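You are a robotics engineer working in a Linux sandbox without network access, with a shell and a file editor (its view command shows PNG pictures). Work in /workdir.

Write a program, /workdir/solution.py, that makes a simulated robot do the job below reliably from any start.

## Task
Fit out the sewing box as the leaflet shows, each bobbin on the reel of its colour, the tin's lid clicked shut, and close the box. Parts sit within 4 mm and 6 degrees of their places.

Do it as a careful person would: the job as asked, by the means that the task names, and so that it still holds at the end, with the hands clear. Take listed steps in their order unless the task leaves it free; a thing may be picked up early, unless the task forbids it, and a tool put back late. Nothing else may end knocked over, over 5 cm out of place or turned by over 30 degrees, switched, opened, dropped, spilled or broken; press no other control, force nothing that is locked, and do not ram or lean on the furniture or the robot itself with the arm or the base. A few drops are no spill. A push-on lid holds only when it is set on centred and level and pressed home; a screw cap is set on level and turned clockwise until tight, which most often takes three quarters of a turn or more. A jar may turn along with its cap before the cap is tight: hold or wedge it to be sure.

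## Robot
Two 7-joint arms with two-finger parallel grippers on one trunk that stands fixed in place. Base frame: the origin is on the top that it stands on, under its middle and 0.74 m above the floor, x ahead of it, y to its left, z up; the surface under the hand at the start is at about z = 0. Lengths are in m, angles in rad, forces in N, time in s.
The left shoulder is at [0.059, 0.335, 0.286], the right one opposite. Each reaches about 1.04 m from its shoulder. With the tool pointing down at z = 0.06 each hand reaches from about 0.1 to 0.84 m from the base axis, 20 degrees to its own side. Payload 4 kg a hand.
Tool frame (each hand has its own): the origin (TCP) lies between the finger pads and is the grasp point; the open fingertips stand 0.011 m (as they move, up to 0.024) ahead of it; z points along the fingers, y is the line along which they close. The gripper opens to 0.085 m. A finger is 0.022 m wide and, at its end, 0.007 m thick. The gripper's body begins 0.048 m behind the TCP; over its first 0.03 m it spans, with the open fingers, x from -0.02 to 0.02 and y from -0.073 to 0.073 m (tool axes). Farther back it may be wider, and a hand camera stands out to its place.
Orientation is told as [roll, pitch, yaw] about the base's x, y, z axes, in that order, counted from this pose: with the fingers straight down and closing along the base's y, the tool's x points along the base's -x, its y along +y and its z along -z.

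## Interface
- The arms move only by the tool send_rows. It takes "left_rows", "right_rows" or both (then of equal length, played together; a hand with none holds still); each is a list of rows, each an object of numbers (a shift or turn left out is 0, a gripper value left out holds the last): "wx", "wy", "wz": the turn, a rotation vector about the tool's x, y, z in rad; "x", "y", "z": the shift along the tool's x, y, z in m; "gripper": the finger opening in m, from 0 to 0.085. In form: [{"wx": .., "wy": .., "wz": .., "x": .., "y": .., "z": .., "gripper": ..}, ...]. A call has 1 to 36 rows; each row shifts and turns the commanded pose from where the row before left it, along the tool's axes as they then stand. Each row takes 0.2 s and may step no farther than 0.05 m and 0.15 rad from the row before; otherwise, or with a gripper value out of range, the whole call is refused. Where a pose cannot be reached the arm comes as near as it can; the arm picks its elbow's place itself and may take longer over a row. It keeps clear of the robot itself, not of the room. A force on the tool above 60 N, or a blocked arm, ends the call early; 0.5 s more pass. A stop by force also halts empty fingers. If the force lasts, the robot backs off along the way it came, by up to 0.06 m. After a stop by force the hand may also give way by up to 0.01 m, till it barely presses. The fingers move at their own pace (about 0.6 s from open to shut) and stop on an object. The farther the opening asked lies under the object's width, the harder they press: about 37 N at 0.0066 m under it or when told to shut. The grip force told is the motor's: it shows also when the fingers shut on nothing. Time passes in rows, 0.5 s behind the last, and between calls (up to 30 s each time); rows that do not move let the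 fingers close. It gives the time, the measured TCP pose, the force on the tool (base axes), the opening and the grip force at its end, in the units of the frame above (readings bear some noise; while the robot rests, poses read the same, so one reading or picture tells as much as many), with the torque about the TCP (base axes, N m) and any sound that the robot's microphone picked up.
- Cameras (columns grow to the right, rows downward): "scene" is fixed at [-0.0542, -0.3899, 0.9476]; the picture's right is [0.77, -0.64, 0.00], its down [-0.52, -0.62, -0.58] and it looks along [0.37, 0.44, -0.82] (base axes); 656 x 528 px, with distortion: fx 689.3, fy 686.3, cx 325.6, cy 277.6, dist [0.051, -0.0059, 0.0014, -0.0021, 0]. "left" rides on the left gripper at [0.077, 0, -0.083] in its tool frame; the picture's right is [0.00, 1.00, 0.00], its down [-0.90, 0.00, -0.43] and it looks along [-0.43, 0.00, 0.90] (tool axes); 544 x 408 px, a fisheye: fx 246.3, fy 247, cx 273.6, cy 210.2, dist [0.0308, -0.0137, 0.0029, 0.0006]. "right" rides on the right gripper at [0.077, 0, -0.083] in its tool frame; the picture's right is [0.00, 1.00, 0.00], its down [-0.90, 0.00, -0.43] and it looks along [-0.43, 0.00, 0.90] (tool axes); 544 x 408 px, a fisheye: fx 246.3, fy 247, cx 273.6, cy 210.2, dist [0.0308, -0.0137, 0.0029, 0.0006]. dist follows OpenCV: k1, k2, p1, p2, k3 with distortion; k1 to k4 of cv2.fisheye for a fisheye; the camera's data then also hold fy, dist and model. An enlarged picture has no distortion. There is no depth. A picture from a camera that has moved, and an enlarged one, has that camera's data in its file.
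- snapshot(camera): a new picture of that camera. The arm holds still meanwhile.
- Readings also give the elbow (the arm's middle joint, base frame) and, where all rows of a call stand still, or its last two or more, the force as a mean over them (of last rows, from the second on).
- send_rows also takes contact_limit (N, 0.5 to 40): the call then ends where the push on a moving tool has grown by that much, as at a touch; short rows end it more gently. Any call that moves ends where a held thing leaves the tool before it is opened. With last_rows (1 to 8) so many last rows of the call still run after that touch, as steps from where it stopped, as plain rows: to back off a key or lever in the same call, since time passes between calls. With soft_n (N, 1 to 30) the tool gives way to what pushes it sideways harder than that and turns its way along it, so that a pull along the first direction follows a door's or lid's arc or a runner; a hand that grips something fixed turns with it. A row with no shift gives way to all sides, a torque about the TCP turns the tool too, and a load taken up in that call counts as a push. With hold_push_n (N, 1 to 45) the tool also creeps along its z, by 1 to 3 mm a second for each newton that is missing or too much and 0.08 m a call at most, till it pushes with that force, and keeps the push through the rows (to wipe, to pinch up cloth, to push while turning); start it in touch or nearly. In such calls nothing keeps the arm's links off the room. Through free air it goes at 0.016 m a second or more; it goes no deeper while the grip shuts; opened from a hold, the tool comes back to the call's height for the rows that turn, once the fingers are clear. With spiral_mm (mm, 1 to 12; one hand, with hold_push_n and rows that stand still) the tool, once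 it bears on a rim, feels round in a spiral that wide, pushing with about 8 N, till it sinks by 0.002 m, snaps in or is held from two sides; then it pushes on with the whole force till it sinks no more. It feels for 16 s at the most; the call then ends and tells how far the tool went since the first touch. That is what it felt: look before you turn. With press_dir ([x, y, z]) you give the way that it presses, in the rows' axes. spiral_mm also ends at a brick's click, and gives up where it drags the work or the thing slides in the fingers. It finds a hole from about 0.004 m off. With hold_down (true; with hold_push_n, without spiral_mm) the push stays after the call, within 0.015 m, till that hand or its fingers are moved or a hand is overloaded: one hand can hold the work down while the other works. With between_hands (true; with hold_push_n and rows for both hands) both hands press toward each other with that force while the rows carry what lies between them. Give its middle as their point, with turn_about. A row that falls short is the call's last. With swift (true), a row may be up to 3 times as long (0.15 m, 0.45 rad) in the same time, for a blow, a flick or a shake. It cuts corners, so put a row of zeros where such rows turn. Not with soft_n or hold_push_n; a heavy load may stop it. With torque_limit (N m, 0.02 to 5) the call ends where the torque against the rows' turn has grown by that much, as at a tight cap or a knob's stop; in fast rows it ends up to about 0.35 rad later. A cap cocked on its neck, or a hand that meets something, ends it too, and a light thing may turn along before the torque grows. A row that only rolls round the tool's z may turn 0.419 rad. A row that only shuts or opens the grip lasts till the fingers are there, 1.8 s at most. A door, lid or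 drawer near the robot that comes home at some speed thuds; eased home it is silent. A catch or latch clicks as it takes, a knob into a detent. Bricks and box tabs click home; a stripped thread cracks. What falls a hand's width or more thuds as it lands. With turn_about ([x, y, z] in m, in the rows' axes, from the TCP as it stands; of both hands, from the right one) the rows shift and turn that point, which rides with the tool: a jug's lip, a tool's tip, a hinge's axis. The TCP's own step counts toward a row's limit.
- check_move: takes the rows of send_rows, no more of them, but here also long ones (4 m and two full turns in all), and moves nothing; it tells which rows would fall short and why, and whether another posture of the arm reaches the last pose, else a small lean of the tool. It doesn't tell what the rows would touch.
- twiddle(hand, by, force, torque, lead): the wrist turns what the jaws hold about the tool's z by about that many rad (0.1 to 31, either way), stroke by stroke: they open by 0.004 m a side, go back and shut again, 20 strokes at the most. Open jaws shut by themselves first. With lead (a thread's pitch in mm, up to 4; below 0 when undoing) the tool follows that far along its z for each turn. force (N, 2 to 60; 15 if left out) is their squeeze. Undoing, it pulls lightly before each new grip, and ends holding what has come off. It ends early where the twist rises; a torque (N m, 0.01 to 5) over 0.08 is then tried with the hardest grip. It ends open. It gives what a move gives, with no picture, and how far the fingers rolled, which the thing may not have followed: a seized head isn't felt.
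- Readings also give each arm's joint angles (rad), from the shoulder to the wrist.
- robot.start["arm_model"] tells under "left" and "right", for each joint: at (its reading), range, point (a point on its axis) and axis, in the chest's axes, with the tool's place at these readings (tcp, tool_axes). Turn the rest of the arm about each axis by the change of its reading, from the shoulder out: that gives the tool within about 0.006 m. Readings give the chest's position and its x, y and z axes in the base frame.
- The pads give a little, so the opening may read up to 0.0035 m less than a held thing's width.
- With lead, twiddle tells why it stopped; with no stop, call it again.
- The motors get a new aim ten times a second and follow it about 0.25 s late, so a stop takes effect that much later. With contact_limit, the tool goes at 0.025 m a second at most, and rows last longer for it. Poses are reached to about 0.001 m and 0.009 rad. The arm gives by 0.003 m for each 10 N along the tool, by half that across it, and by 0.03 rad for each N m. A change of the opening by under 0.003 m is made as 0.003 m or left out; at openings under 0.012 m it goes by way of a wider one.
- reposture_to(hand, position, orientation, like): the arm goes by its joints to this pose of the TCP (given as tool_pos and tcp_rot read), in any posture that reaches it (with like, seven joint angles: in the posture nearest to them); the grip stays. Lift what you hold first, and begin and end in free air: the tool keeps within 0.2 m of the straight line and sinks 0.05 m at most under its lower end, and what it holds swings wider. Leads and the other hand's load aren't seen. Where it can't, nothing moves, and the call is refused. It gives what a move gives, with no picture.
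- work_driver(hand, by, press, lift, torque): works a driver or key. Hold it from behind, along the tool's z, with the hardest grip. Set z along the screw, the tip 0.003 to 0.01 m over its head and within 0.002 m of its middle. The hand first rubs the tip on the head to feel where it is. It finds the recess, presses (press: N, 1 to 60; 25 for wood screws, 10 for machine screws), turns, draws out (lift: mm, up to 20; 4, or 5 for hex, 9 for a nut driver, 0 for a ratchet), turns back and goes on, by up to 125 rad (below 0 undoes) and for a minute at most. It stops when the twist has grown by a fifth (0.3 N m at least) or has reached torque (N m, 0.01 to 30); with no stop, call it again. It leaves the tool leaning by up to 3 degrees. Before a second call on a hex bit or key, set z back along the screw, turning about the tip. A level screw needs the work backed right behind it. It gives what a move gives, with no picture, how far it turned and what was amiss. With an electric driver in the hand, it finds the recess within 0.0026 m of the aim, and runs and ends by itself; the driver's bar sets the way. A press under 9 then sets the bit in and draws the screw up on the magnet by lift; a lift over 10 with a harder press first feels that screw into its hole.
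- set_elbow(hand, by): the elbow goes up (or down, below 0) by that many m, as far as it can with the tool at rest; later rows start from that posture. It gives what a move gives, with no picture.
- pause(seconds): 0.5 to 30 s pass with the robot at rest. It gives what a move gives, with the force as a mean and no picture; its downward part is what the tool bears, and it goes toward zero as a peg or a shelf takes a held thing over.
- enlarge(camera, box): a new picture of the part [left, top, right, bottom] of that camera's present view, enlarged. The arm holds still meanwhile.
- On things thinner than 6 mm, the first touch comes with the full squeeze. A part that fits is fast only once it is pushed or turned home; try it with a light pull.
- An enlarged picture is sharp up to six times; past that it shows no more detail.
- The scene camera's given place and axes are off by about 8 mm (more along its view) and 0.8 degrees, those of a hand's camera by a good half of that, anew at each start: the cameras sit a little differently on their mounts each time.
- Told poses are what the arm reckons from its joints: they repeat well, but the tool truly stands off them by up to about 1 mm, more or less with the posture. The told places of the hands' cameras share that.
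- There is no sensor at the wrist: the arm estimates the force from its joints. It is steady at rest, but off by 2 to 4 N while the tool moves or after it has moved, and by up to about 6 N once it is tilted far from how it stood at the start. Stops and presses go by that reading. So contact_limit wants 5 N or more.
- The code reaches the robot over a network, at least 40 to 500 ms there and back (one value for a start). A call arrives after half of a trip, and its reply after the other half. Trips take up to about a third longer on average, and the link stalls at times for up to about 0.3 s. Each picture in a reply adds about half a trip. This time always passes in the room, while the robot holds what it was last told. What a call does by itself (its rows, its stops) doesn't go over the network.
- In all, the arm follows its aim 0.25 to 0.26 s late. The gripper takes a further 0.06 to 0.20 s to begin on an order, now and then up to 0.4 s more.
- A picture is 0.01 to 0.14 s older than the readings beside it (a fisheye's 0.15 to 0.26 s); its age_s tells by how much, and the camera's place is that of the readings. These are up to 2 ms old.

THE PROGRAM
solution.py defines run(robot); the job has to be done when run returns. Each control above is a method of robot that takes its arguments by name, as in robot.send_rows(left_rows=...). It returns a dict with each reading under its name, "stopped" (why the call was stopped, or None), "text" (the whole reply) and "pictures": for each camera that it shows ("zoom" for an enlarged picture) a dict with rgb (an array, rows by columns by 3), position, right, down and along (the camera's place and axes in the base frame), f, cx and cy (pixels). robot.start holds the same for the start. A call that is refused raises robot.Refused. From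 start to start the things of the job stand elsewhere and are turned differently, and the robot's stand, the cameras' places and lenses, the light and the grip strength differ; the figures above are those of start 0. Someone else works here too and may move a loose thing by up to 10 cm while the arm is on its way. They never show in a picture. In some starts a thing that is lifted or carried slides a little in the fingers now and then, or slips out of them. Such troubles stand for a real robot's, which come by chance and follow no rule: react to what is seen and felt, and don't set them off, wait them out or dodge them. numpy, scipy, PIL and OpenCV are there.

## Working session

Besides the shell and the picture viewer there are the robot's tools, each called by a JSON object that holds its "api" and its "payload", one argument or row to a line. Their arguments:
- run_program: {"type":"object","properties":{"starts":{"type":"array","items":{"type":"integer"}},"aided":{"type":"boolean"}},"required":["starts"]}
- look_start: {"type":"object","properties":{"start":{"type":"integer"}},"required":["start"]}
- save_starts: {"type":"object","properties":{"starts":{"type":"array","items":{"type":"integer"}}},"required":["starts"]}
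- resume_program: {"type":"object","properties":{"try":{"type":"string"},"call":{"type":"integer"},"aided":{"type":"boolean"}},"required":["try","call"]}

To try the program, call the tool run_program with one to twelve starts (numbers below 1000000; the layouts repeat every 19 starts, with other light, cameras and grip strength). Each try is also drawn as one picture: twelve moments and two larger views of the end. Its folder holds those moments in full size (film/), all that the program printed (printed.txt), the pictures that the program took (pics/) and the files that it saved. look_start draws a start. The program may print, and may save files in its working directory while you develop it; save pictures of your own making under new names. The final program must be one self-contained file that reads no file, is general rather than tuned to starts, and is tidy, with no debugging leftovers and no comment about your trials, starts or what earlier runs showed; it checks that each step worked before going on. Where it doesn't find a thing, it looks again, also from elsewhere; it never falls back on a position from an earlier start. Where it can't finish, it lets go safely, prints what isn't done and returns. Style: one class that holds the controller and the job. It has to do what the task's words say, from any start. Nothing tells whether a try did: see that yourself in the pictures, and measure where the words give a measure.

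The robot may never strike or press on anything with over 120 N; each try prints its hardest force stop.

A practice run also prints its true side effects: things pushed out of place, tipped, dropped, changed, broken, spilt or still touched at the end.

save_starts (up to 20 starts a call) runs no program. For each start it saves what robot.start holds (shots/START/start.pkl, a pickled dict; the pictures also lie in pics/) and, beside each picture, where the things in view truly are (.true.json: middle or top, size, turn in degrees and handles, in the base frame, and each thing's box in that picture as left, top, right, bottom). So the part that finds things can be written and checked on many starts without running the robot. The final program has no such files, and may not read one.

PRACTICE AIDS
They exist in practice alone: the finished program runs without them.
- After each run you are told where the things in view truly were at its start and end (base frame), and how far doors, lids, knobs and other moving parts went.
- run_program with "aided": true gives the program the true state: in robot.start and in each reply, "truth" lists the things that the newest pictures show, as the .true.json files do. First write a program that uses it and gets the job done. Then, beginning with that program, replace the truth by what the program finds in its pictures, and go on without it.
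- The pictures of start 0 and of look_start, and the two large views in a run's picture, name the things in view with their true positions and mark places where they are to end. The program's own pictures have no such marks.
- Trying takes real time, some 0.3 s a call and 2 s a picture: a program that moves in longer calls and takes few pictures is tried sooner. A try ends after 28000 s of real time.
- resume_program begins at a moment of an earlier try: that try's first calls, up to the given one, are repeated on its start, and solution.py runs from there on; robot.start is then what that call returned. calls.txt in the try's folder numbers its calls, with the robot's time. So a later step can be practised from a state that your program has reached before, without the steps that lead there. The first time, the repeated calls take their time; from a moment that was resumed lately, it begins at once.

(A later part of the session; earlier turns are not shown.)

```bash
cd /workdir && cat parts/3_see.py
```

```text
    # Pictures

    @staticmethod
    def told(picture):
        """The camera's pose as the robot tells it."""
        pose = frame(*picture["position"])
        pose[:3, :3] = Rotation.from_matrix(np.stack([picture[k] for k in ("right", "down", "along")], 1)).as_matrix()
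        return pose

    def make_view(self, hand, picture):
        told = self.told(picture)
        return Record(hand=hand, told=told, f=picture["f"], centre=np.array([picture["cx"], picture["cy"]]),
                      image=cv2.GaussianBlur(picture["rgb"].astype(np.float32) / 255, (0, 0), 0.8),
                      tool=told @ inv(self.mount[hand]), opening=self.opening(hand))

    def enlarge(self, hand, box):
        return self.make_view(hand, self.robot.enlarge(camera=hand, box=[int(v) for v in box])["pictures"]["zoom"])

    def look(self, hand, points, margin=0.008):
        """An enlarged picture of as much of these points as the hand's camera sees."""
        lens = self.lens[hand]
        points = moved(inv(self.tool(hand) @ self.mount[hand] @ self.correction[hand]), points)
        off_axis = norm(points[:, :2], axis=1, keepdims=True) + 1e-9
        pixels = lens.f * points[:, :2] / off_axis * np.arctan2(off_axis, points[:, 2:]) + lens.centre
        first, last = np.array([60, 4]), lens.size - [60, 40]
        spare = lens.f * margin / norm(points, axis=1).min()
        low, high = np.clip(pixels.min(0) - spare, first, last), np.clip(pixels.max(0) + spare, first, last)
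        half = np.clip((high - low).max(), 150, (last - first).min()) // 2
        middle = np.clip((low + high) // 2, first + half, last - half)
        return self.enlarge(hand, [*(middle - half), *(middle + half)])

    def look_wide(self, hand):
        return [self.enlarge(hand, (left, 8, left + 260, 268)) for left in (22, 262)]

    def look_at(self, hand, thing):
        return self.look(hand, moved(thing.pose, thing.shape.surface))

    def camera(self, view):
        return view.told @ self.correction[view.hand]

    @staticmethod
    def project(view, points):
        """Pixels of points given in the camera's frame, and which of them lie in the picture."""
        pixels = view.f * points[..., :2] / np.maximum(points[..., 2:], 0.01) + view.centre
        height, width = view.image.shape[:2]
        inside = (points[..., 2] > 0.02) & (pixels > 3).all(-1) & (pixels < [width - 4, height - 4]).all(-1)
        return pixels, inside

    def visible_edges(self, view, form, pose, others=()):
        """The edge points of a shape that neither it, the fingers nor the other things hide."""
        camera = self.camera(view)
        eye = camera[:3, 3]
        edges = outline(form, moved(inv(pose), eye))
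        edges = edges[self.project(view, moved(inv(camera) @ pose, edges[:, :3]))[1]]
        fingers = gripper(view.opening)[:-1]
        for solids, place in [(form.solids, pose), (fingers, view.tool), *((o.shape.solids, o.pose) for o in others)]:
            edges = edges[~hidden(solids, moved(inv(place) @ pose, edges[:, :3]), moved(inv(place), eye))]
        return edges

    @staticmethod
    def edge_peaks(view, pixels, normals, reach):
        """Offsets and weights of the colour edges along each normal; a change of hue counts most."""
        offsets = np.arange(-reach - 2, reach + 2.01, 0.5)
        samples = (pixels[:, None] + normals[:, None] * offsets[:, None]).astype(np.float32)
        along = (normals[:, None, ::-1] * [-1, 1]).astype(np.float32)
        profile = sum(cv2.remap(view.image, samples + k * along, None, cv2.INTER_CUBIC,
                                borderMode=cv2.BORDER_REPLICATE) for k in (-2, 0, 2)) / 3
        slope = np.gradient(profile, 0.5, axis=1)
        colour = ndimage.gaussian_filter1d(profile, 8, axis=1) + 0.03
        level = norm(colour, axis=2)
        shade = (slope * colour).sum(2) / level
        strength = np.sqrt(shade ** 2 + 9 * np.maximum((slope ** 2).sum(2) - shade ** 2, 0)) / level
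        before, here, after = strength[:, :-2], strength[:, 1:-1], strength[:, 2:]
        peak = (here > before) & (here >= after)
        shift = np.where(peak, 0.25 * (before - after) / np.minimum(before - 2 * here + after, -1e-9), 0)
        return offsets[1:-1] + shift, np.where(peak, here ** 2 / (here ** 2 + 0.03 ** 2), 0)

    def align(self, views, form, chain, spread, reaches, others=()):
        """Fits a shape's edges to pictures.

        chain(values, view) gives the shape's pose in that view's camera; the values are expected within
        spread of zero. Returns them and, for each view, the share of the edge points that found an edge.
        """
        spread = np.array(spread, float)
        values, support = np.zeros(len(spread)), np.zeros(len(views))
        for reach in reaches:
            rows = []
            for index, view in enumerate(views):
                local = chain(values * spread, view)
                edges = self.visible_edges(view, form, self.camera(view) @ local, others)
                if len(edges) < 8:
                    continue
                points = edges[:, :3]
                pixels = self.project(view, moved(local, points))[0]
                along = self.project(view, moved(local, points + 1e-5 * edges[:, 3:]))[0] - pixels
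                normals = along[:, ::-1] * [1, -1] / (norm(along, axis=1, keepdims=True) + 1e-12)
                slopes = [((self.project(view, moved(chain((values + step) * spread, view), points))[0] - pixels)
                           * normals).sum(1) / 1e-3 for step in 1e-3 * np.eye(len(spread))]
                rows.append((np.stack(slopes, 1), *self.edge_peaks(view, pixels, normals, reach),
                             np.full(len(points), index)))
            if not rows:
                break
            slopes, offsets, weights, owner = map(np.concatenate, zip(*rows))
            step = np.zeros(len(spread))
            for blur in np.geomspace(0.7 * reach, 0.9, 12):
                pull = weights * np.exp(-0.5 * ((offsets - (slopes @ step)[:, None]) / blur) ** 2)
                total = pull.sum(1)
                trust, target = total / (total + 0.1), (pull * offsets).sum(1) / (total + 1e-12)
                step = np.linalg.solve(slopes.T @ (slopes * trust[:, None]) + np.eye(len(spread)),
                                       slopes.T @ (trust * target) - values)
            values += step
            with np.errstate(invalid="ignore"):
                support = np.bincount(owner, pull.max(1), len(views)) / np.bincount(owner, minlength=len(views))
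        return values * spread, support

    def fit(self, thing, views, spread, reach, axes=None):
        """Corrects the pose of a thing, which is off by less than reach; returns how well it shows.

        spread tells how far it may shift along and turn about the room's axes, or those given.
        """
        pose = thing.pose
        axes = frame(*moved(pose, thing.shape.middle)) if axes is None else axes
        scale = max(view.f / norm(self.camera(view)[:3, 3] - pose[:3, 3]) for view in views)
        others = [other for other in self.known(but=thing) if norm(other.pose[:2, 3] - pose[:2, 3]) < 0.25]
        local = inv(axes) @ pose
        values, support = self.align(views, thing.shape,
                                     lambda values, view: inv(self.camera(view)) @ axes @ frame(*values) @ local,
                                     spread, np.geomspace(np.clip(reach * scale, 4, 40), 3, 4), others)
        thing.pose = axes @ frame(*values) @ local
        self.dbg('fit', thing, views, others, np.round(values * 1000, 1), np.round(support, 2))  #dbg
        return np.nanmean(support) if np.isfinite(support).any() else 0.0

    def calibrate(self, hand):
        """Finds how the hand's camera sits on its mount from all its sets of pictures of the box."""
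        views = [view for view in self.gauge if view.hand == hand]
        sets = sorted({view.set for view in views})

        def chain(values, view):
            x, y, yaw = values[6:].reshape(-1, 3)[sets.index(view.set)]
            return inv(view.told @ first @ frame(*values[:6])) @ view.box @ frame(x, y, yaw=yaw)

        first = self.correction[hand]
        spread = [0.005] * 3 + [0.01] * 3 + [0.003, 0.003, 0.02] * len(sets)
        values, support = self.align(views, BOX, chain, spread, (14, 8, 4, 3, 2))
        self.correction[hand] = first @ frame(*values[:6])
        self.dbg('calibrate', hand, np.round(values * 1000, 1), np.round(support, 2))  #dbg
        if not np.nanmedian(support) > 0.5:
            raise RuntimeError(f"the {hand} camera's pictures of the box disagree")
```

```bash
cd /workdir && cat parts/4_find.py
```

```text
    # Finding things

    def sample(self, view, layer, points):
        """Values of a picture's layer at points of the room; not a number outside the picture."""
        camera = inv(self.camera(view)).astype(np.float32)
        pixels, inside = self.project(view, moved(camera, points.reshape(-1, 3).astype(np.float32)))
        column, row = np.where(inside[:, None], pixels + 0.5, 0).astype(int).T
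        values = layer[row, column]
        values[~inside] = np.nan
        return values.reshape(*points.shape[:-1], *layer.shape[2:])

    def add_layers(self, views):
        """Gives each view its colours against the table's and the strength and direction of its edges."""
        table = self.grid(0.02, (0.1, 0.5), (-0.3, 0.3))
        for hand in {view.hand for view in views} - set(self.white):
            seen = [self.sample(view, view.image, table) for view in views if view.hand == hand]
            self.white[hand] = np.nanmedian(np.reshape(seen, (-1, 3)), 0)
        for view in views:
            view.tint = np.log((view.image + 0.02) / (self.white[view.hand] + 0.02)) @ np.float32(
                [[1 / 3, 1, 0], [1 / 3, -1, 1], [1 / 3, 0, -1]])
            smooth = cv2.GaussianBlur(view.tint, (0, 0), 0.8) * np.float32([1, 1.5, 1.5])
            down, across = np.gradient(smooth, axis=(0, 1))
            power = (across ** 2 + down ** 2).sum(2) + 0.025 ** 2
            view.slant = (((across + 1j * down) ** 2).sum(2) / power).astype(np.complex64)

    @staticmethod
    def grid(step, xs=(-0.1, 0.68), ys=(-0.5, 0.8)):
        x, y = np.meshgrid(np.arange(*xs, step), np.arange(*ys, step), indexing="ij")
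        return np.stack([x, y, 0 * x], -1)

    @staticmethod
    def likeness(tint, colour):
        """How well these tints agree with a colour, which may show paler or deeper."""
        hue = np.float32(colour[1:])
        depth = np.clip(tint[..., 1:] @ hue / (hue @ hue), 0.7, 1.4)
        error = norm(tint[..., 1:] - depth[..., None] * hue, axis=-1) / (0.025 + 0.2 * norm(hue))
        return 1 / (1 + (error ** 2 + ((tint[..., 0] - colour[0]) / 0.5) ** 2) ** 2 / 4)

    @staticmethod
    def agreed(values, share):
        """The value that this share of the views stays under, of those that have one; zero if under two have."""
        values = np.array(values, np.float32)
        values.sort(0)
        count = np.isfinite(values).sum(0)
        rank = np.round(share * np.maximum(count - 1, 0)).astype(int)
        return np.where(count > 1, np.take_along_axis(values, rank[None], 0)[0], 0)

    @staticmethod
    def all_round(slants, ways):
        """How well a picture's edges follow outlines that run these ways; it counts less if they do one way only."""
        ways = ways ** 2 / (abs(ways) ** 2 + 1e-12)
        follow = -(slants * ways).real
        return follow.mean(1) - 0.8 * abs((follow * ways).mean(1) - follow.mean(1) * ways.mean(1))

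    def flat_candidates(self, thing, views, taken):
        """The likeliest poses of a flat thing by its coloured face, away from the things that are taken."""
        colour, half_x, half_y, z = thing.plan
        step, blur = (1.5, 0.7) if half_x < 10 else (3.0, 5)
        cells = self.grid(step * MM) + [0, 0, z * MM]
        layers = (self.likeness(cv2.GaussianBlur(view.tint, (0, 0), blur), colour) for view in views)
        seen = self.agreed([self.sample(view, layer, cells) for view, layer in zip(views, layers)], 0.25)
        for other in taken:
            near = norm(cells[..., :2] - other.pose[:2, 3], axis=2) < 0.17
            seen[near] *= distance(other.shape.solids, moved(inv(other.pose), cells[near]) * [1, 1, 0]) > 6 * MM
        reach = int((np.hypot(half_x, half_y) + 10) / step)
        x, y = np.mgrid[-reach:reach + 1, -reach:reach + 1] * step
        scores, yaws = np.zeros((2, *seen.shape))
        for yaw in np.arange(0, np.pi, 2 * step / half_y):
            out = np.maximum(abs(x * np.cos(yaw) + y * np.sin(yaw)) - half_x,
                             abs(y * np.cos(yaw) - x * np.sin(yaw)) - half_y)
            face, rim = out < 0, (out > 3) & (out < 9)
            score = cv2.filter2D(seen.astype(np.float32), -1, face / face.sum() - rim / rim.sum(),
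                                 borderType=cv2.BORDER_CONSTANT)
            yaws[score > scores] = yaw
            scores = np.maximum(scores, score)
        found = []
        while scores.max() > 0.2 and len(found) < 4:
            cell = np.unravel_index(scores.argmax(), scores.shape)
            found.append(frame(*cells[cell][:2], 6 * MM * bool(thing.notches), yaw=yaws[cell]))
            scores[(abs(moved(inv(found[-1]), cells)[..., :2]) < MM * np.array([half_x + 8, half_y / 2])).all(2)] = 0
        return found

    def round_scores(self, thing, views, cells):
        """How well a round thing, standing at each cell, agrees with the pictures."""
        form, (top, top_radius, top_z), (side, side_radius, side_z) = thing.shape, thing.top, thing.side
        eye = np.array([0.15, 0, 0.4])
        edges = outline(form, eye)
        edges = edges[~hidden(form.solids, edges[:, :3], eye)]
        edges = edges[::len(edges) // 50 + 1]
        patches = np.vstack([circle(top_radius, top_z)[::4, :3], [[side_radius * MM, 0, side_z * MM]]])
        points = np.vstack([edges[:, :3], patches])
        found, tops, sides = [], [], []
        for view in views:
            camera = self.camera(view)
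            seen = self.project(view, moved(inv(camera), cells + [0, 0, top_z * MM]))[1]
            sight = camera[:3, 3] - cells[seen]
            facing = np.exp(1j * np.arctan2(sight[:, 1], sight[:, 0]))[:, None]
            flat = facing * (points[:, 0] + 1j * points[:, 1])
            spots = cells[seen, None] + np.stack([flat.real, flat.imag, points[:, 2] + 0 * flat.real], -1)
            flat = facing * (edges[:, 3] + 1j * edges[:, 4])
            ahead = spots[:, :len(edges)] + 1e-4 * np.stack([flat.real, flat.imag, edges[:, 5] + 0 * flat.real], -1)
            along = (self.project(view, moved(inv(camera), ahead))[0]
                     - self.project(view, moved(inv(camera), spots[:, :len(edges)]))[0]) @ [1, -1j]
            support, tint = np.full(len(cells), np.nan), np.full((len(cells), len(patches), 3), np.nan)
            support[seen] = -(self.sample(view, view.slant, spots[:, :len(edges)])
                              * along ** 2 / (abs(along) ** 2 + 1e-12)).real.mean(1)
            tint[seen] = self.sample(view, view.tint, spots[:, len(edges):])
            tint[np.flatnonzero(seen)[norm(sight[:, :2], axis=1) < 0.4 * sight[:, 2]], -1] = np.nan
            found.append(support)
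            tops.append(self.likeness(tint[:, :-1], top).mean(1))
            sides.append(self.likeness(tint[:, -1], side))
        colours = self.agreed(tops, 0.5) * (0.2 + 0.8 * self.agreed(sides, 0.7))
        return self.agreed(found, 0.5) * np.sqrt(colours)

    def add_backdrop(self, views, but=None):
        """Notes in each view how far off the known things are and how well they explain its colours."""
        known = [(TRUNK, np.eye(4), {}), *((thing.shape, thing.pose, thing.coats) for thing in self.known(but))]
        for view in views:
            camera, size, tint = self.camera(view), view.image.shape[1::-1], view.tint[2::4, 2::4]
            pixels = np.dstack(np.meshgrid(np.arange(2, size[0], 4), np.arange(2, size[1], 4)))
            rays = np.dstack([(pixels - view.centre) / view.f, np.ones(tint.shape[:2])]) @ camera[:3, :3].T
            depth, explained = np.full(tint.shape[:2], 9.0), np.zeros(tint.shape[:2])
            for form, pose, coats in [*known, (shape(gripper(view.opening)[:8] / MM), view.tool, {})]:
                eye, ways = moved(inv(pose), camera[:3, 3]), rays @ pose[:3, :3]
                near = norm(np.cross(ways, form.middle - eye), axis=2) < form.radius * norm(ways, axis=2)
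                reach = np.full(depth.shape, np.inf)
                reach[near] = meeting(form.solids, eye, ways[near])
                front = reach < depth
                depth[front] = reach[front]
                explained[front] = np.choose(coat_at(coats, eye[2] + ways[front, 2] * reach[front]),
                                             [self.likeness(tint[front], colour) for colour in coats.values()] or [0])
            view.depth, view.explained = (cv2.resize(np.float32(layer), size, interpolation=cv2.INTER_NEAREST)
                                          for layer in (depth, explained))

    def clues(self, thing, views, spot):
        """For each view the colours that speak for a thing near a spot, and its edges, both sharp and smeared."""
        found = []
        mirroring = thing.shape is THIMBLE and thing.last is not None and norm((thing.last - self.box.pose)[:2, 3]) < 0.15
        for view in views:
            colours = np.dstack([self.likeness(view.tint, colour) for colour in thing.coats.values()])
            if mirroring:
                colours = np.maximum(colours, np.dstack([self.likeness(view.tint, MIRRORED_WOOD) * (view.depth < 1)]))
            blur = 2 * MM * view.f / max(norm(self.camera(view)[:3, 3] - spot), 0.1)
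            slants = [ndimage.gaussian_filter(view.slant, width) * np.float32(np.hypot(1, 0.35 * width))
                      for width in (blur / 4, blur)]
            found.append(Record(view=view, blur=blur, slants=slants,
                                colours=np.float16(colours * (1 - 0.8 * view.explained[..., None]))))
        return found

    def scores(self, thing, clues, poses, smeared=False):
        """How well a thing in each of these poses agrees with the pictures, by its edges and by its colours."""
        form, looks = thing.shape, aspects(thing.shape)
        count = looks.along.shape[1]
        coat = coat_at(thing.coats, looks.points[:, count:, 2])
        sums, weights = np.zeros((2, len(poses))), np.full(len(poses), 0.7)
        for clue in clues:
            view, local = clue.view, np.float32(inv(self.camera(clue.view)) @ poses)
            middles = local[:, :3, :3] @ np.float32(form.middle) + local[:, :3, 3]
            seen = self.project(view, middles)[1]
            local, turns = local[seen], local[seen, :3, :3].transpose(0, 2, 1)
            sight = (-np.einsum("nij,nj->ni", turns, middles[seen]) @ looks.sights.T).argmax(1)
            points, along = looks.points[sight] @ turns + local[:, None, :3, 3], looks.along[sight] @ turns
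            pixels, inside = self.project(view, points)
            column, row = (np.where(inside, pixels[..., axis] + 0.5, 0).astype(int) for axis in (0, 1))
            free = inside & (points[..., 2] < view.depth[row, column] + 0.004)
            way = along[..., :2] * points[:, :count, 2:] - points[:, :count, :2] * along[..., 2:]
            way = way[..., 0] - 1j * way[..., 1]
            slant = clue.slants[int(smeared)][row[:, :count], column[:, :count]]
            colour = np.float32(clue.colours[row[:, count:], column[:, count:], coat[sight]])
            share = free.mean(1)
            means = np.array([self.all_round(slant * free[:, :count], way), (colour * free[:, count:]).mean(1)])
            sums[:, seen] += np.sqrt(means.clip(0) * share) * share
            weights[seen] += share
        return (sums / weights) ** 2

    def search(self, thing, views, cells):
        """The likeliest poses of a thing with its middle near one of the cells, each with its score.

        Random guesses (x, y, lift, pitch, slope, yaw) are bred over some rounds, apart for each spot.
        """
        form, random, tumbled = thing.shape, np.random.default_rng(thing.rounds), thing is not self.box
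        clues, promise = self.clues(thing, views, cells.mean(0)), []
        for clue in clues:
            coloured = ndimage.gaussian_filter(np.float32(clue.colours).max(2), clue.blur)
            busy = ndimage.gaussian_filter(abs(clue.view.slant) ** 2, 3.5 * clue.blur)
            promise.append(self.sample(clue.view, coloured * np.minimum(busy, 0.15), cells))
        promise = self.agreed(promise, 0.3).astype(float) ** 2 + 1e-12
        spots = cells[random.choice(len(cells), 15000, p=promise / promise.sum())]
        pitch = np.pi / 2 * random.choice([0, 0, 1, -1, 1, -1, 2], len(spots)) * tumbled
        pitch += random.uniform(-0.8, 0.8, len(spots)) * (random.random(len(spots)) < 0.2 * tumbled)
        lift = (spots[:, 2] - form.middle[2]) * (random.random(len(spots)) < 0.4 * tumbled)
        guesses = np.c_[spots[:, :2], lift, pitch, 0 * pitch, random.uniform(0, 2 * np.pi, len(spots))]
        corners = form.hull[::len(form.hull) // 60 + 1] - form.middle
        for step in np.geomspace(0.006, 0.0006, 18):
            guesses[:, 2] = guesses[:, 2].clip(0)
            poses = np.tile(np.eye(4), (len(guesses), 1, 1))
            poses[:, :3, :3] = Rotation.from_euler("yxz", guesses[:, 3:]).as_matrix()
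            poses[:, :3, 3] = np.c_[guesses[:, :2], guesses[:, 2] - (poses[:, 2, :3] @ corners.T).min(1)]
            poses = poses @ frame(*-form.middle)
            edges, colours = self.scores(thing, clues, poses, step > 0.0015)
            score = (edges + 20 * step * colours) * np.sqrt(colours) * (1 - 0.1 * (guesses[:, 2] > 2 * MM))
            for spot in thing.absent:
                score[norm(guesses[:, :2] - spot[:2], axis=1) < 0.02] = 0
            score[poses[:, 2, 2] < 0.9] *= 0.6 + 0.3 * min(1, 2 * form.middle[2] / max(thing.width, MM))
            marks = np.c_[guesses[:, :2] / form.radius, poses[:, :3, 2] / 1.5, poses[:, :3, 1] / 1.5 * bool(thing.plan)]
            order, groups = np.argsort(-score), []
            while len(order) and len(groups) < (30 if step > 0.003 else 10):
                near = norm(marks[order] - marks[order[0]], axis=1) < 0.7
                groups.append(order[near][:12])
                order = order[~near]
            kept = guesses[np.concatenate(groups)]
            spread = np.r_[step, step, step * tumbled, step / form.radius * np.array(
                [tumbled * 1.5, tumbled * bool(thing.plan), 1.5])]
            young = kept[random.integers(len(kept), size=1500)]
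            young += spread * random.normal(size=young.shape) * (random.random(young.shape) < 0.5)
            guesses = np.vstack([kept, young])
        return [(score[group[0]], poses[group[0]]) for group in groups]

    def find_flat(self, thing, views, taken):
        fits = [(0.5, None)]
        for start in self.flat_candidates(thing, views, taken):
            showing = [view for view in views if len(self.visible_edges(view, thing.shape, start)) > 60]
            for turn in () if len(showing) < 2 else (0,) if thing.symmetric else (0, np.pi):
                thing.pose = start @ frame(yaw=turn)
                fits.append((self.fit(thing, showing, (0.003, 0.003, 0, 0, 0, 0.03), 0.006), thing.pose))
            if max(support for support, _ in fits) > 0.62:
                break
        thing.pose = max(fits, key=lambda fit: fit[0])[1]
        self.dbg('flat', thing.name, np.round([f[0] for f in fits[1:]], 2), thing.pose is not None and (np.round(thing.pose[:2, 3], 4), round(np.degrees(heading(thing.pose)) - 90, 1)))  #dbg

    def find_round(self, things, views):
        """Gives each round thing the place where it shows best, the plainest first; returns the doubtful ones."""
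        cells = self.grid(2.5 * MM, (-0.04, 0.68)).reshape(-1, 3)
        busy = [self.sample(view, cv2.GaussianBlur(abs(view.slant) ** 2, (0, 0), 6), cells + [0, 0, 0.01])
                for view in views]
        cells = cells[self.agreed(busy, 0.25) > 0.06]
        cells = cells[cKDTree(np.vstack([self.sheets, TRUNK.surface[TRUNK.surface[:, 2] < 0.05]])[:, :2])
                      .query(cells[:, :2], distance_upper_bound=0.02)[0] > 0.012]
        for other in self.known():
            cells = cells[distance(other.shape.solids, moved(inv(other.pose), cells + [0, 0, 0.004])) > 8 * MM]
        scores = np.zeros((len(things), len(cells)))
        for index, thing in enumerate(things):
            colour, radius, z = thing.top
            tints = (self.sample(view, view.tint, cells + [radius * MM, 0, z * MM]) for view in views)
            likely = np.flatnonzero(self.agreed([self.likeness(tint, colour) for tint in tints], 0.6) > 0.3)
            for some in np.array_split(likely, len(likely) // 2000 + 1):
                scores[index, some] = self.round_scores(thing, views, cells[some])
        doubtful = list(things)
        while scores.size and scores.max() > 0.12:
            index, cell = np.unravel_index(scores.argmax(), scores.shape)
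            thing, score = things[index], scores[index, cell]
            thing.pose = frame(*cells[cell])
            self.fit(thing, views, (0.002, 0.002), 0.002)
            scores[:, norm(cells - cells[cell], axis=1) < thing.width / 2 + 0.012] = 0
            self.dbg('round', thing.name, round(score, 2), round(scores[index].max(), 2), np.round(thing.pose[:2, 3], 4))  #dbg
            if score > max(0.3, 2 * scores[index].max() - 0.1):
                doubtful = [other for other in doubtful if other is not thing]
            scores[index] = 0
        return doubtful

    def textured_points(self, views):
        """Points of the room that two pictures agree on."""
        finder, features, points = cv2.SIFT_create(contrastThreshold=0.03), [], [np.zeros((0, 3))]
        for view in views:
            grey = view.image.mean(2)
            spots, codes = finder.detectAndCompute(np.clip(grey * 140 / np.median(grey), 0, 255).astype(np.uint8), None)
            if len(spots) > 2:
                camera = self.camera(view)
                rays = np.c_[(cv2.KeyPoint_convert(spots) - view.centre) / view.f, np.ones(len(spots))]
                rays = rays @ camera[:3, :3].T / norm(rays, axis=1, keepdims=True)
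                features.append((camera[:3, 3], rays, codes / norm(codes, axis=1, keepdims=True)))
        for (eye, rays, codes), (other_eye, other_rays, other_codes) in combinations(features, 2):
            base, unlike = other_eye - eye, 1 - codes @ other_codes.T
            if 0.02 < norm(base) < 0.45:
                best = np.partition(unlike, 1, axis=1)
                sure = best[:, 0] < 0.6 * best[:, 1]
                first, second = rays[sure], other_rays[unlike.argmin(1)[sure]]
                across = np.cross(first, second)
                sine = norm(across, axis=1) + 1e-9
                depth = (np.cross(base, second) * across).sum(1) / sine ** 2
                meet = (abs(across @ base) < 1.5 * MM * sine) & (depth > 0.1) & (sine > 0.14)
                points.append(eye + first[meet] * depth[meet, None])
        return np.vstack(points)

    def find_sheets(self, views):
        """Points that cover the leaning leaflets and the stands behind them."""
        points, found = self.textured_points(views), [np.zeros((0, 3))]
        points = points[(points[:, 2] > 0.02) & (points[:, 2] < 0.32)]
        for thing in self.known():
            points = points[distance(thing.shape.solids, moved(inv(thing.pose), points)) > 0.03]
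        for _ in range(3):
            best = (0, 0, 0, 0)
            for yaw, pitch in product(np.arange(-1, 1, 0.02), np.arange(0.2, 0.8, 0.02)):
                depths = moved(inv(frame(pitch=pitch, yaw=yaw)), points[points[:, 2] > 0.072])[:, 0]
                counts, bins = np.histogram(depths, 250, (-0.25, 1))
                best = max(best, (counts.max(), bins[counts.argmax()] + 0.0025, pitch, yaw))
            count, depth, pitch, yaw = best
            if count < 25:
                break
            plane = frame(pitch=pitch, yaw=yaw) @ frame(depth)
            local = moved(inv(plane), points)
            along = local[(abs(local[:, 0]) < 0.005) & (points[:, 2] > 0.04), 1]
            middle = np.percentile(along[abs(along - np.median(along)) < 0.28], (2, 98)).mean()
            sheet, fits = Record(shape=SHEET), []
            for shift in np.arange(-0.03, 0.031, 0.01):
                sheet.pose = plane @ frame(0, middle + shift, -plane[2, 3] / plane[2, 2])
                fits.append((self.fit(sheet, views, (0.002, 0.004, 0, 0, 0.01), 0.006, sheet.pose), sheet.pose))
            face = moved(max(fits, key=lambda fit: fit[0])[1],
                         self.grid(0.01, (0, 0.315), (-0.215, 0.22))[..., [2, 1, 0]] - [0.002, 0, 0])
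            found += [face.reshape(-1, 3), face.reshape(-1, 3) * [1, 1, 0],
                      *(face[:, side] * [1, 1, share] for side in (0, -1) for share in np.arange(0.1, 1, 0.1))]
            points = points[(abs(local[:, 0]) > 0.03) | (abs(local[:, 1] - middle) > 0.3)]
            self.dbg('sheet', count, round(pitch, 2), round(yaw, 2), np.round(face[0, [0, -1]], 3).tolist(), np.round([f[0] for f in fits], 2))  #dbg
        return np.vstack(found)

    def find_clutter(self, views):
        """Notes points of low things that are no part of the job: there no picture shows the bare table."""
        bare = [(self.likeness(view.tint, TABLE) > 0.05).astype(np.float32) for view in views]
        cells, found = self.grid(4 * MM, (-0.04, 0.68)).reshape(-1, 3), []
        for z in np.arange(0.006, 0.05, 0.008):
            seen = np.array([self.sample(view, 1 - layer, cells + [0, 0, z]) for view, layer in zip(views, bare)])
            cells = cells[(self.agreed(seen, 0.15) > 0.5) & (np.isfinite(seen).sum(0) > 3)]
            found.append(cells + [0, 0, z])
        self.clutter = np.vstack(found)
        for thing in self.known():
            self.unclutter(thing)

    def unclutter(self, thing):
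        cover = cKDTree(moved(thing.pose, thing.shape.surface)[:, :2])
        self.clutter = self.clutter[cover.query(self.clutter[:, :2])[0] > 0.018]

    def study(self, views):
        """Finds the parts and whatever else stands around; returns the parts that want a closer look."""
        for thing in self.parts:
            thing.pose = None
        for thing in self.parts:
            if thing.plan:
                self.find_flat(thing, views, self.known())
        self.racks = np.vstack([self.racks[:0], *(moved(thing.pose, RACK.surface)
                                                  for thing in self.known() if thing.notches)])
        self.sheets = self.find_sheets(views)
        doubtful = self.find_round([thing for thing in self.parts if thing.top], views)
        self.find_clutter(views)
        return doubtful + [thing for thing in self.parts if thing.plan and thing.pose is None]

    def find_box(self, views):
        self.find_flat(self.box, views, [])
        if self.box.pose is None:
            raise RuntimeError("the box is not to be seen")

    def add_gauge(self, views):
        """Adds pictures of the box, all taken while it stood in one place, to the cameras' calibration."""
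        views = [view for view in views if len(self.visible_edges(view, BOX, self.box.pose)) > 150]
        self.gauge += [Record(**vars(view), box=self.box.pose, set=len(self.gauge)) for view in views]
        for hand in {view.hand for view in views}:
            self.calibrate(hand)
```

```bash
cd /workdir && cat parts/7_job.py | head -330
```

```text
    # Looking round

    def overlook(self):
        """Pictures of the whole table from both hands' cameras, which stand otherwise from time to time."""
        views, turn = [], 0.25 * (self.overlooks % 3)
        self.overlooks += 1
        for hand, stations in STATIONS.items():
            for x, y, yaw in stations:
                self.travel(hand, (x, y, HIGH, 0, 0, yaw + SIDE[hand] * turn), 0.085)
                views += self.look_wide(hand)
        self.add_layers(views)
        self.dbg('survey', views)  #dbg
        return views

    def survey(self):
        """Calibrates the cameras and finds all that stands on the table."""
        self.gauge = []
        for hand in SIDE:
            self.stand_ready(hand)
        views = self.overlook()
        for guess in self.flat_candidates(self.box, views, [])[:1]:
            self.box.pose = guess
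            self.add_gauge(views)
        self.find_box(views)
        for view in self.gauge:
            view.box = self.box.pose
        for hand in reversed(SIDE):
            self.tune(hand)
        self.find_box(views)
        doubtful, lid = self.study(views), self.parts[-1]
        if lid.pose is not None:
            self.wall = max(self.wall, moved(lid.pose, lid.shape.surface)[:, 1].max() + 0.006)
        self.surveyed = True
        for thing in doubtful:
            if thing.pose is None or not self.examine(thing, thing.pose, views):
                self.seek(thing, views)

    def tune(self, hand):
        """Calibrates a hand's camera more closely, from low over the box."""
        views = []
        for twist in (-2.0, -0.7, 0.7, 2.0):
            pose = np.r_[self.box.pose[:2, 3], 0.13, 0, 0, 0]
            pose[5] = middle_yaw(hand, tool_at(pose)) + SIDE[hand] * twist
            pose[:2] += 0.05 * np.array([np.cos(pose[5]), np.sin(pose[5])])
            self.travel(hand, pose)
            views.append(self.look_at(hand, self.box))
        self.add_gauge(views)

    def face(self, spot, bearings, heights):
        """Takes a hand to where its camera looks at a spot along one of the bearings; returns the hand, if any."""
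        points, found, parked = self.obstacles(), [], {hand: self.parked(hand) for hand in SIDE}
        for height, slant, hand, bearing in product(heights, (0.35, 0.8), SIDE, bearings):
            tool = frame(*spot[:2], height, yaw=bearing) @ frame(-slant * height) @ DOWN
            pose = pose_of(tool, middle_yaw(hand, tool))
            if (effort := strain(hand, pose)) < 0.95:
                found.append((effort + 0.8 * parked[hand] + 15 * height + 2 * slant, hand, pose))
        found.sort(key=lambda option: option[0])
        clear = (option for option in found if self.room(option[2], points) > 0.012)
        for _, hand, pose in islice(clear, 6):
            self.park(OTHER[hand])
            way = self.route(hand, self.pose(hand), pose, points)
            if way and self.reaches(hand, way):
                self.go(hand, pose, 0.085)
                return hand
        return None

    def go_round(self, spot, heights, sides):
        """Faces a spot from up to so many sides, as far apart as can be, and each time yields the hand that does."""
        bearings, apart = np.arange(12) * np.pi / 6, np.full(12, np.pi)
        for _ in range(sides):
            for least in (5.5 / sides, 0.9, 0.4):
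                if hand := self.face(spot, bearings[apart > least], heights):
                    apart = np.minimum(apart, np.arccos(np.cos(bearings - self.pose(hand)[5])))
                    yield hand
                    break
            else:
                return

    def examine(self, thing, guess, overview):
        """Takes a close look at a thing's guessed pose, however it lies there; returns whether it is there."""
        form, middle = thing.shape, moved(guess, thing.shape.middle)
        heights = max(0.11, 0.06 + form.radius, 0.07 + middle[2]) + np.array([0, 0.05, 0.12])
        views = [self.look(hand, moved(guess, form.hull), 0.025) for hand in self.go_round(middle, heights, 3)]
        self.add_layers(views)
        if len(views) < 2:
            views += [view for view in overview if len(self.visible_edges(view, form, guess, self.known(thing))) > 20]
        self.dbg('survey', views)  #dbg
        thing.pose = self.best_pose(thing, views, middle) if len(views) > 1 else None
        if thing.pose is None:
            thing.absent.append(middle)
            return False
        if thing.notches:
            self.find_notches(thing, views)
        self.settle(thing)
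        self.unclutter(thing)
        return True

    def best_pose(self, thing, views, spot):
        """The pose near a spot in which a thing agrees best with close pictures; None if it isn't there."""
        form, others, fits = thing.shape, self.known(but=thing), []
        self.add_backdrop(views, thing)
        clues = self.clues(thing, views, spot)
        cells = spot + 2 * MM * (np.indices((13, 13, 5)).reshape(3, -1).T - [6, 6, 2])
        for score, thing.pose in self.search(thing, views, cells)[:5]:
            support = self.fit(thing, views, LOOSE, 0.002)
            merit = support * self.scores(thing, clues, thing.pose[None])[1, 0] ** 0.25
            taken = any(self.overlaps(thing, other) for other in others)
            shown = sum(len(self.visible_edges(view, form, thing.pose)) for view in views)
            if score > 0.08 and not taken and (thing.plan or self.has_its_colour(thing, views)):
                fits.append((merit + 0.04 * (lean(thing.pose) < UPRIGHT), shown, thing.pose))
            self.dbg('examined', thing.name, round(score, 2), round(support, 2), [], round(merit, 2), shown, taken, np.round(moved(thing.pose, form.middle) * 1000), round(lean(thing.pose), 2))  #dbg
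        return max([(0, None), *((merit * shown ** 0.3, pose) for merit, shown, pose in fits if merit > 0.28)],
                   key=lambda fit: fit[0])[1]

    @staticmethod
    def overlaps(thing, other):
        """Whether a thing's pose is that of another of its kind, or lies through the other."""
        form, middle = thing.shape, moved(inv(other.pose) @ thing.pose, thing.shape.middle)
        return (other.shape is form and norm(middle - form.middle) < form.radius / 2
                or lean(thing.pose) > 0.5 and distance(other.shape.solids, middle[None])[0] < 0)

    def has_its_colour(self, thing, views):
        """Whether the side of a round thing shows its own colour rather than that of another of its kind."""
        band = shape(thing.shape.solids / MM, [circle(*thing.side[1:])])
        spots = [self.visible_edges(view, band, thing.pose, self.known(but=thing))[:, :3] for view in views]
        tints = np.vstack([self.sample(view, view.tint, moved(thing.pose, seen)) for view, seen in zip(views, spots)])
        votes = {other.name: self.likeness(tints, other.side[0]).sum()
                 for other in self.parts if other.shape is thing.shape}
        self.dbg('votes', len(tints), np.round(list(votes.values()), 1))  #dbg
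        return votes[thing.name] + 1 > max(votes.values())

    def settle(self, thing):
        """Rounds off a found pose: upright or on the table where it nearly is, and a round thing's x level or up."""
        form, pose = thing.shape, thing.pose @ frame(*thing.shape.middle)
        if (form is REEL or form is BOBBIN) and lean(pose) > np.pi / 2:
            pose = pose @ frame(roll=np.pi)
        if not thing.plan:
            pose = pose @ frame(yaw=np.arctan2(pose[2, 1], pose[2, 0]))
        if lean(pose) < UPRIGHT:
            pose = frame(*pose[:3, 3], yaw=heading(pose))
        pose = pose @ frame(*-form.middle)
        free = thing.top and all(distance(other.shape.solids, moved(inv(other.pose) @ pose, form.hull)).min() > 4 * MM
                                 for other in self.known(but=thing))
        thing.pose = grounded(form, pose) if moved(pose, form.hull)[:, 2].min() < (8 if free else 3.5) * MM else pose

    def seek(self, thing, views, tries=5, spot=(0, 0), reach=np.inf):
        """Examines the likeliest places of a thing in these pictures, within reach of a spot, till it is found."""
        cells = self.grid(4 * MM).reshape(-1, 3)
        cells = cells[norm(cells[:, :2] - spot[:2], axis=1) < reach]
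        cells = cells[cKDTree(self.sheets[:, :2]).query(cells[:, :2], distance_upper_bound=0.01)[0] > 0.008]
        self.add_backdrop(views, thing)
        cells = np.vstack([cells + [0, 0, z] for z in (0.006, 0.02, 0.04, 0.06)])
        for _ in range(tries):
            score, guess = self.search(thing, views, cells)[0]
            self.dbg('guess', thing.name, round(score, 2), np.round(moved(guess, thing.shape.middle) * 1000), round(lean(guess), 2))  #dbg
            if score < 0.06:
                break
            if self.examine(thing, guess, views):
                return True
        return False

    def locate(self, thing):
        """Looks for a missing thing: round the spot where it was last, then twice over the whole table."""
        thing.absent = []
        if thing.last is not None:
            spot = moved(thing.last, thing.shape.middle)
            views = [view for hand in self.go_round(spot, (0.2, 0.27, HIGH), 4) for view in self.look_wide(hand)]
            self.add_layers(views)
            self.dbg('survey', views)  #dbg
            if views and any(self.seek(thing, views, tries, spot, reach) for tries, reach in ((1, 0.07), (3, 0.24))):
                return
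        if not any(self.seek(thing, self.overlook()) for _ in range(2)):
            thing.rounds += 4
            raise RuntimeError(f"the {thing.name} is not to be seen")

    def lose(self, thing, how):
        """Notes that a thing has to be looked for; returns the error that tells so."""
        thing.last, thing.pose, thing.done = thing.pose, None, False
        return RuntimeError(f"the {thing.name} {how}")

    def track(self, thing, hand, spread=SLIDING, reach=0.004):
        """Looks at a thing and corrects its pose; returns the view."""
        before, view = thing.pose, self.look_at(hand, thing)
        if self.fit(thing, [view], spread, reach) < thing.faint:
            thing.pose = before
            raise self.lose(thing, "isn't where it was")
        self.take_along(thing, before)
        return view

    def take_along(self, thing, before):
        """Corrects the poses of all that sits in or on a thing that was at another pose before."""
        carried = [thing]
        for other in self.parts:
            if other.done and any(other.base is base for base in carried):
                other.pose = thing.pose @ inv(before) @ other.pose
                carried.append(other)

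    def find_notches(self, thing, views):
        """Flips a divider's frame so that its notches are where they show; returns by how much that is plain."""
        middle, others = frame(*thing.shape.middle), self.known(but=thing)
        poses = [thing.pose @ middle @ frame(roll=roll, yaw=yaw) @ inv(middle)
                 for roll in (0, np.pi)[:1 + (lean(thing.pose) > UPRIGHT)] for yaw in (0, np.pi)]
        supports = [np.nan_to_num(self.align(views, thing.notches, lambda _, view: inv(self.camera(view)) @ pose,
                                             [0], [4], others)[1]).sum() for pose in poses]
        self.dbg('notch', np.round(supports, 2))  #dbg
        thing.pose = poses[np.argmax(supports)]
        return np.ptp(supports)

    def tell_ends(self, thing):
        """Looks at a standing short divider from its sides till it is plain which end has the notch."""
        views = []
        for bearing in heading(thing.pose) + np.array([0, np.pi]):
            if hand := self.face(thing.pose[:3, 3], bearing + np.array([-0.2, 0, 0.2]), (0.12, 0.15)):
                views.append(self.track(thing, hand))
                if self.find_notches(thing, views) > 0.25:
                    return

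    # Handling

    def reach_for(self, hand, goal):
        """Brings the open fingers gently round a thing; returns whether they got there."""
        self.move(hand, [backed(goal, 0.055)], 0.02)
        return not self.feel(hand, goal, 0.005) or norm((self.pose(hand) - goal)[:3]) < 0.003

    def pick(self, thing, plan):
        """Grips a thing and lifts it, or takes it over from the other hand."""
        hand, giver = plan.hand, self.held
        thing.tried.append(plan.pick)
        self.travel(hand, backed(plan.pick, HOVER), plan.width + plan.spare)
        thing.pose = thing.pose @ frame(yaw=plan.spin)
        view = self.track(thing, hand, LOOSE if giver else SLIDING)
        if giver:
            giver.grip = inv(self.tool(giver.hand)) @ thing.pose
        goal = pose_of(thing.pose @ plan.hold, plan.pick[5])
        if not self.reach_for(hand, goal):
            raise self.lose(thing, "is blocked by something")
        self.set_fingers(hand, 0)
        if not 0.75 * plan.width - 2 * MM < self.opening(hand) < plan.width + 3 * MM:
            raise self.lose(thing, "isn't between the fingers")
        if giver:
            self.release(giver.hand)
        tool, thing.done = self.tool(hand), False
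        thing.pose = frame(*-moved(inv(tool) @ thing.pose, thing.shape.middle)[1] * tool[:3, 1]) @ thing.pose
        if giver:
            self.fit(thing, [view, self.look_at(hand, thing)], LOOSE, 0.002)
        else:
            self.fit(thing, [self.look_at(hand, thing)], np.array(SLIDING) / 2, 0.002)
        self.held = Record(thing=thing, hand=hand, grip=inv(tool) @ thing.pose, width=plan.width,
                           opening=self.opening(hand), origin=not giver and Record(target=thing.pose, put=goal))
        self.move(hand, [self.aimed[hand] + step for step in plan.lift], 0.015)

    def check_grip(self):
        """Looks whether the held thing has slid, swung or spun between the pads."""
        held, thing = self.held, self.held.thing
        tool, view = self.tool(held.hand), self.look_at(held.hand, thing)
        pads, expected = tool @ frame(z=fingertip(held.opening) - 8 * MM), tool @ held.grip
        if len(self.visible_edges(view, thing.shape, expected, self.known(but=thing))) < 20:
            return

        def tried(pose, bonus=0.0):
            thing.pose = pose
            spread = (0.0003, 0.0002, 0.001, 0.002, 0.006, 0.003 * bool(thing.plan))
            return self.fit(thing, [view], spread, 0.001, pads) + bonus, thing.pose

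        slides = [frame(z=slide * MM) for slide in (-9, -6, -3, 3, 6, 10, 15)]
        angles = (-0.2, -0.1, -0.04, 0.04, 0.1, 0.2)
        swings = [pads @ frame(pitch=angle) @ inv(pads) for angle in angles]
        spins = [expected @ frame(yaw=angle) @ inv(expected) for angle in angles if thing.shape is RAIL]
        best = first = tried(expected, 0.05)
        for changes in (slides, swings, spins, slides):
            best = max([best, *(tried(change @ best[1]) for change in changes)], key=lambda fit: fit[0])
            if best is first and best[0] > 0.75:
                break
        self.dbg('grip', round(first[0] - 0.05, 2), round(best[0], 2), np.round((best[1] - expected)[:3, 3] * 1000, 1), np.round(Rotation.from_matrix((inv(expected) @ best[1])[:3, :3]).as_rotvec(), 3))  #dbg
        shift = norm(moved(best[1] - expected, thing.shape.hull), axis=1).max()
        if best[0] >= max(0.55, first[0] + 0.1 * (not thing.plan)) and shift > (2 if thing.plan else 3) * MM:
            held.grip = inv(tool) @ best[1]
            self.dbg('SLID')  #dbg
        thing.pose = tool @ held.grip

    def aim(self, thing, hand):
        """Looks where the thing's place now is, unless the thing hides it."""
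        if thing.shape is not LID:
            self.track(self.box, hand, STANDING)
            if thing.base.top:
                self.track(thing.base, hand, reach=0.002)
        return self.home(thing)

    @staticmethod
    def home(thing):
        return thing.base.pose @ thing.place

    def jiggle(self, hand, middle, size):
        """Circles round a pose, so that a held thing that rests on a rim finds its way in."""
        ring = [middle + size * np.r_[x, y, 0, 0, 0, 0] for x, y in ((1, 0), (0, 1), (-1, 0), (0, -1), (1, 0))]
        self.send(hand, self.rows(hand, [middle, *ring, middle], MM, 1), middle)

    def lower(self, thing, hand, goal):
        """Lowers the held thing to the goal, and jiggles it just past each height at which it may catch."""
        play = (2.3 if thing.plan else 1.2) * MM
        for height in (*(thing.catches - 2 * MM), 0):
            level = goal + height * UP
            for size in (play, play + 0.8 * MM, 0):
                self.feel(hand, level, 1.5 * MM, 9)
                short = self.pose(hand)[2] - level[2]
                self.dbg('lower', round(height * 1000), np.round((self.pose(hand) - level) * 1000, 1))  #dbg
                if short < 2.5 * MM:
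                    break
                if not size:
                    return
                self.jiggle(hand, level + (short - 2 * MM) * UP, size)
            if height:
                self.jiggle(hand, level, play)

    def rise(self, thing):
        """How high any point of a thing stands over where it belongs."""
        return moved(thing.pose - self.home(thing), thing.shape.hull)[:, 2].max()

    def is_home(self, thing, drop=0.0):
        """Whether a thing sits in its place, or at most this drop over it, turned any way that makes no difference."""
        offset = inv(self.home(thing)) @ thing.pose
        turn = abs(heading(offset)) if thing.plan else 0
        return (norm(offset[:2, 3]) < thing.slack and self.rise(thing) < drop + (3.5 if thing.plan else 4.5) * MM
                and lean(offset) < 0.1 and min(turn, np.pi - turn * thing.symmetric) < 0.1)

    def insert(self, thing, hand, yaw):
        """Takes the held thing to its place; where it sticks, lifts it out and aims anew."""
        entry = thing.catches[0]
        for offset in (0, 0, 0.8, -0.8, 1.5, -1.5):
            self.check_grip()
```

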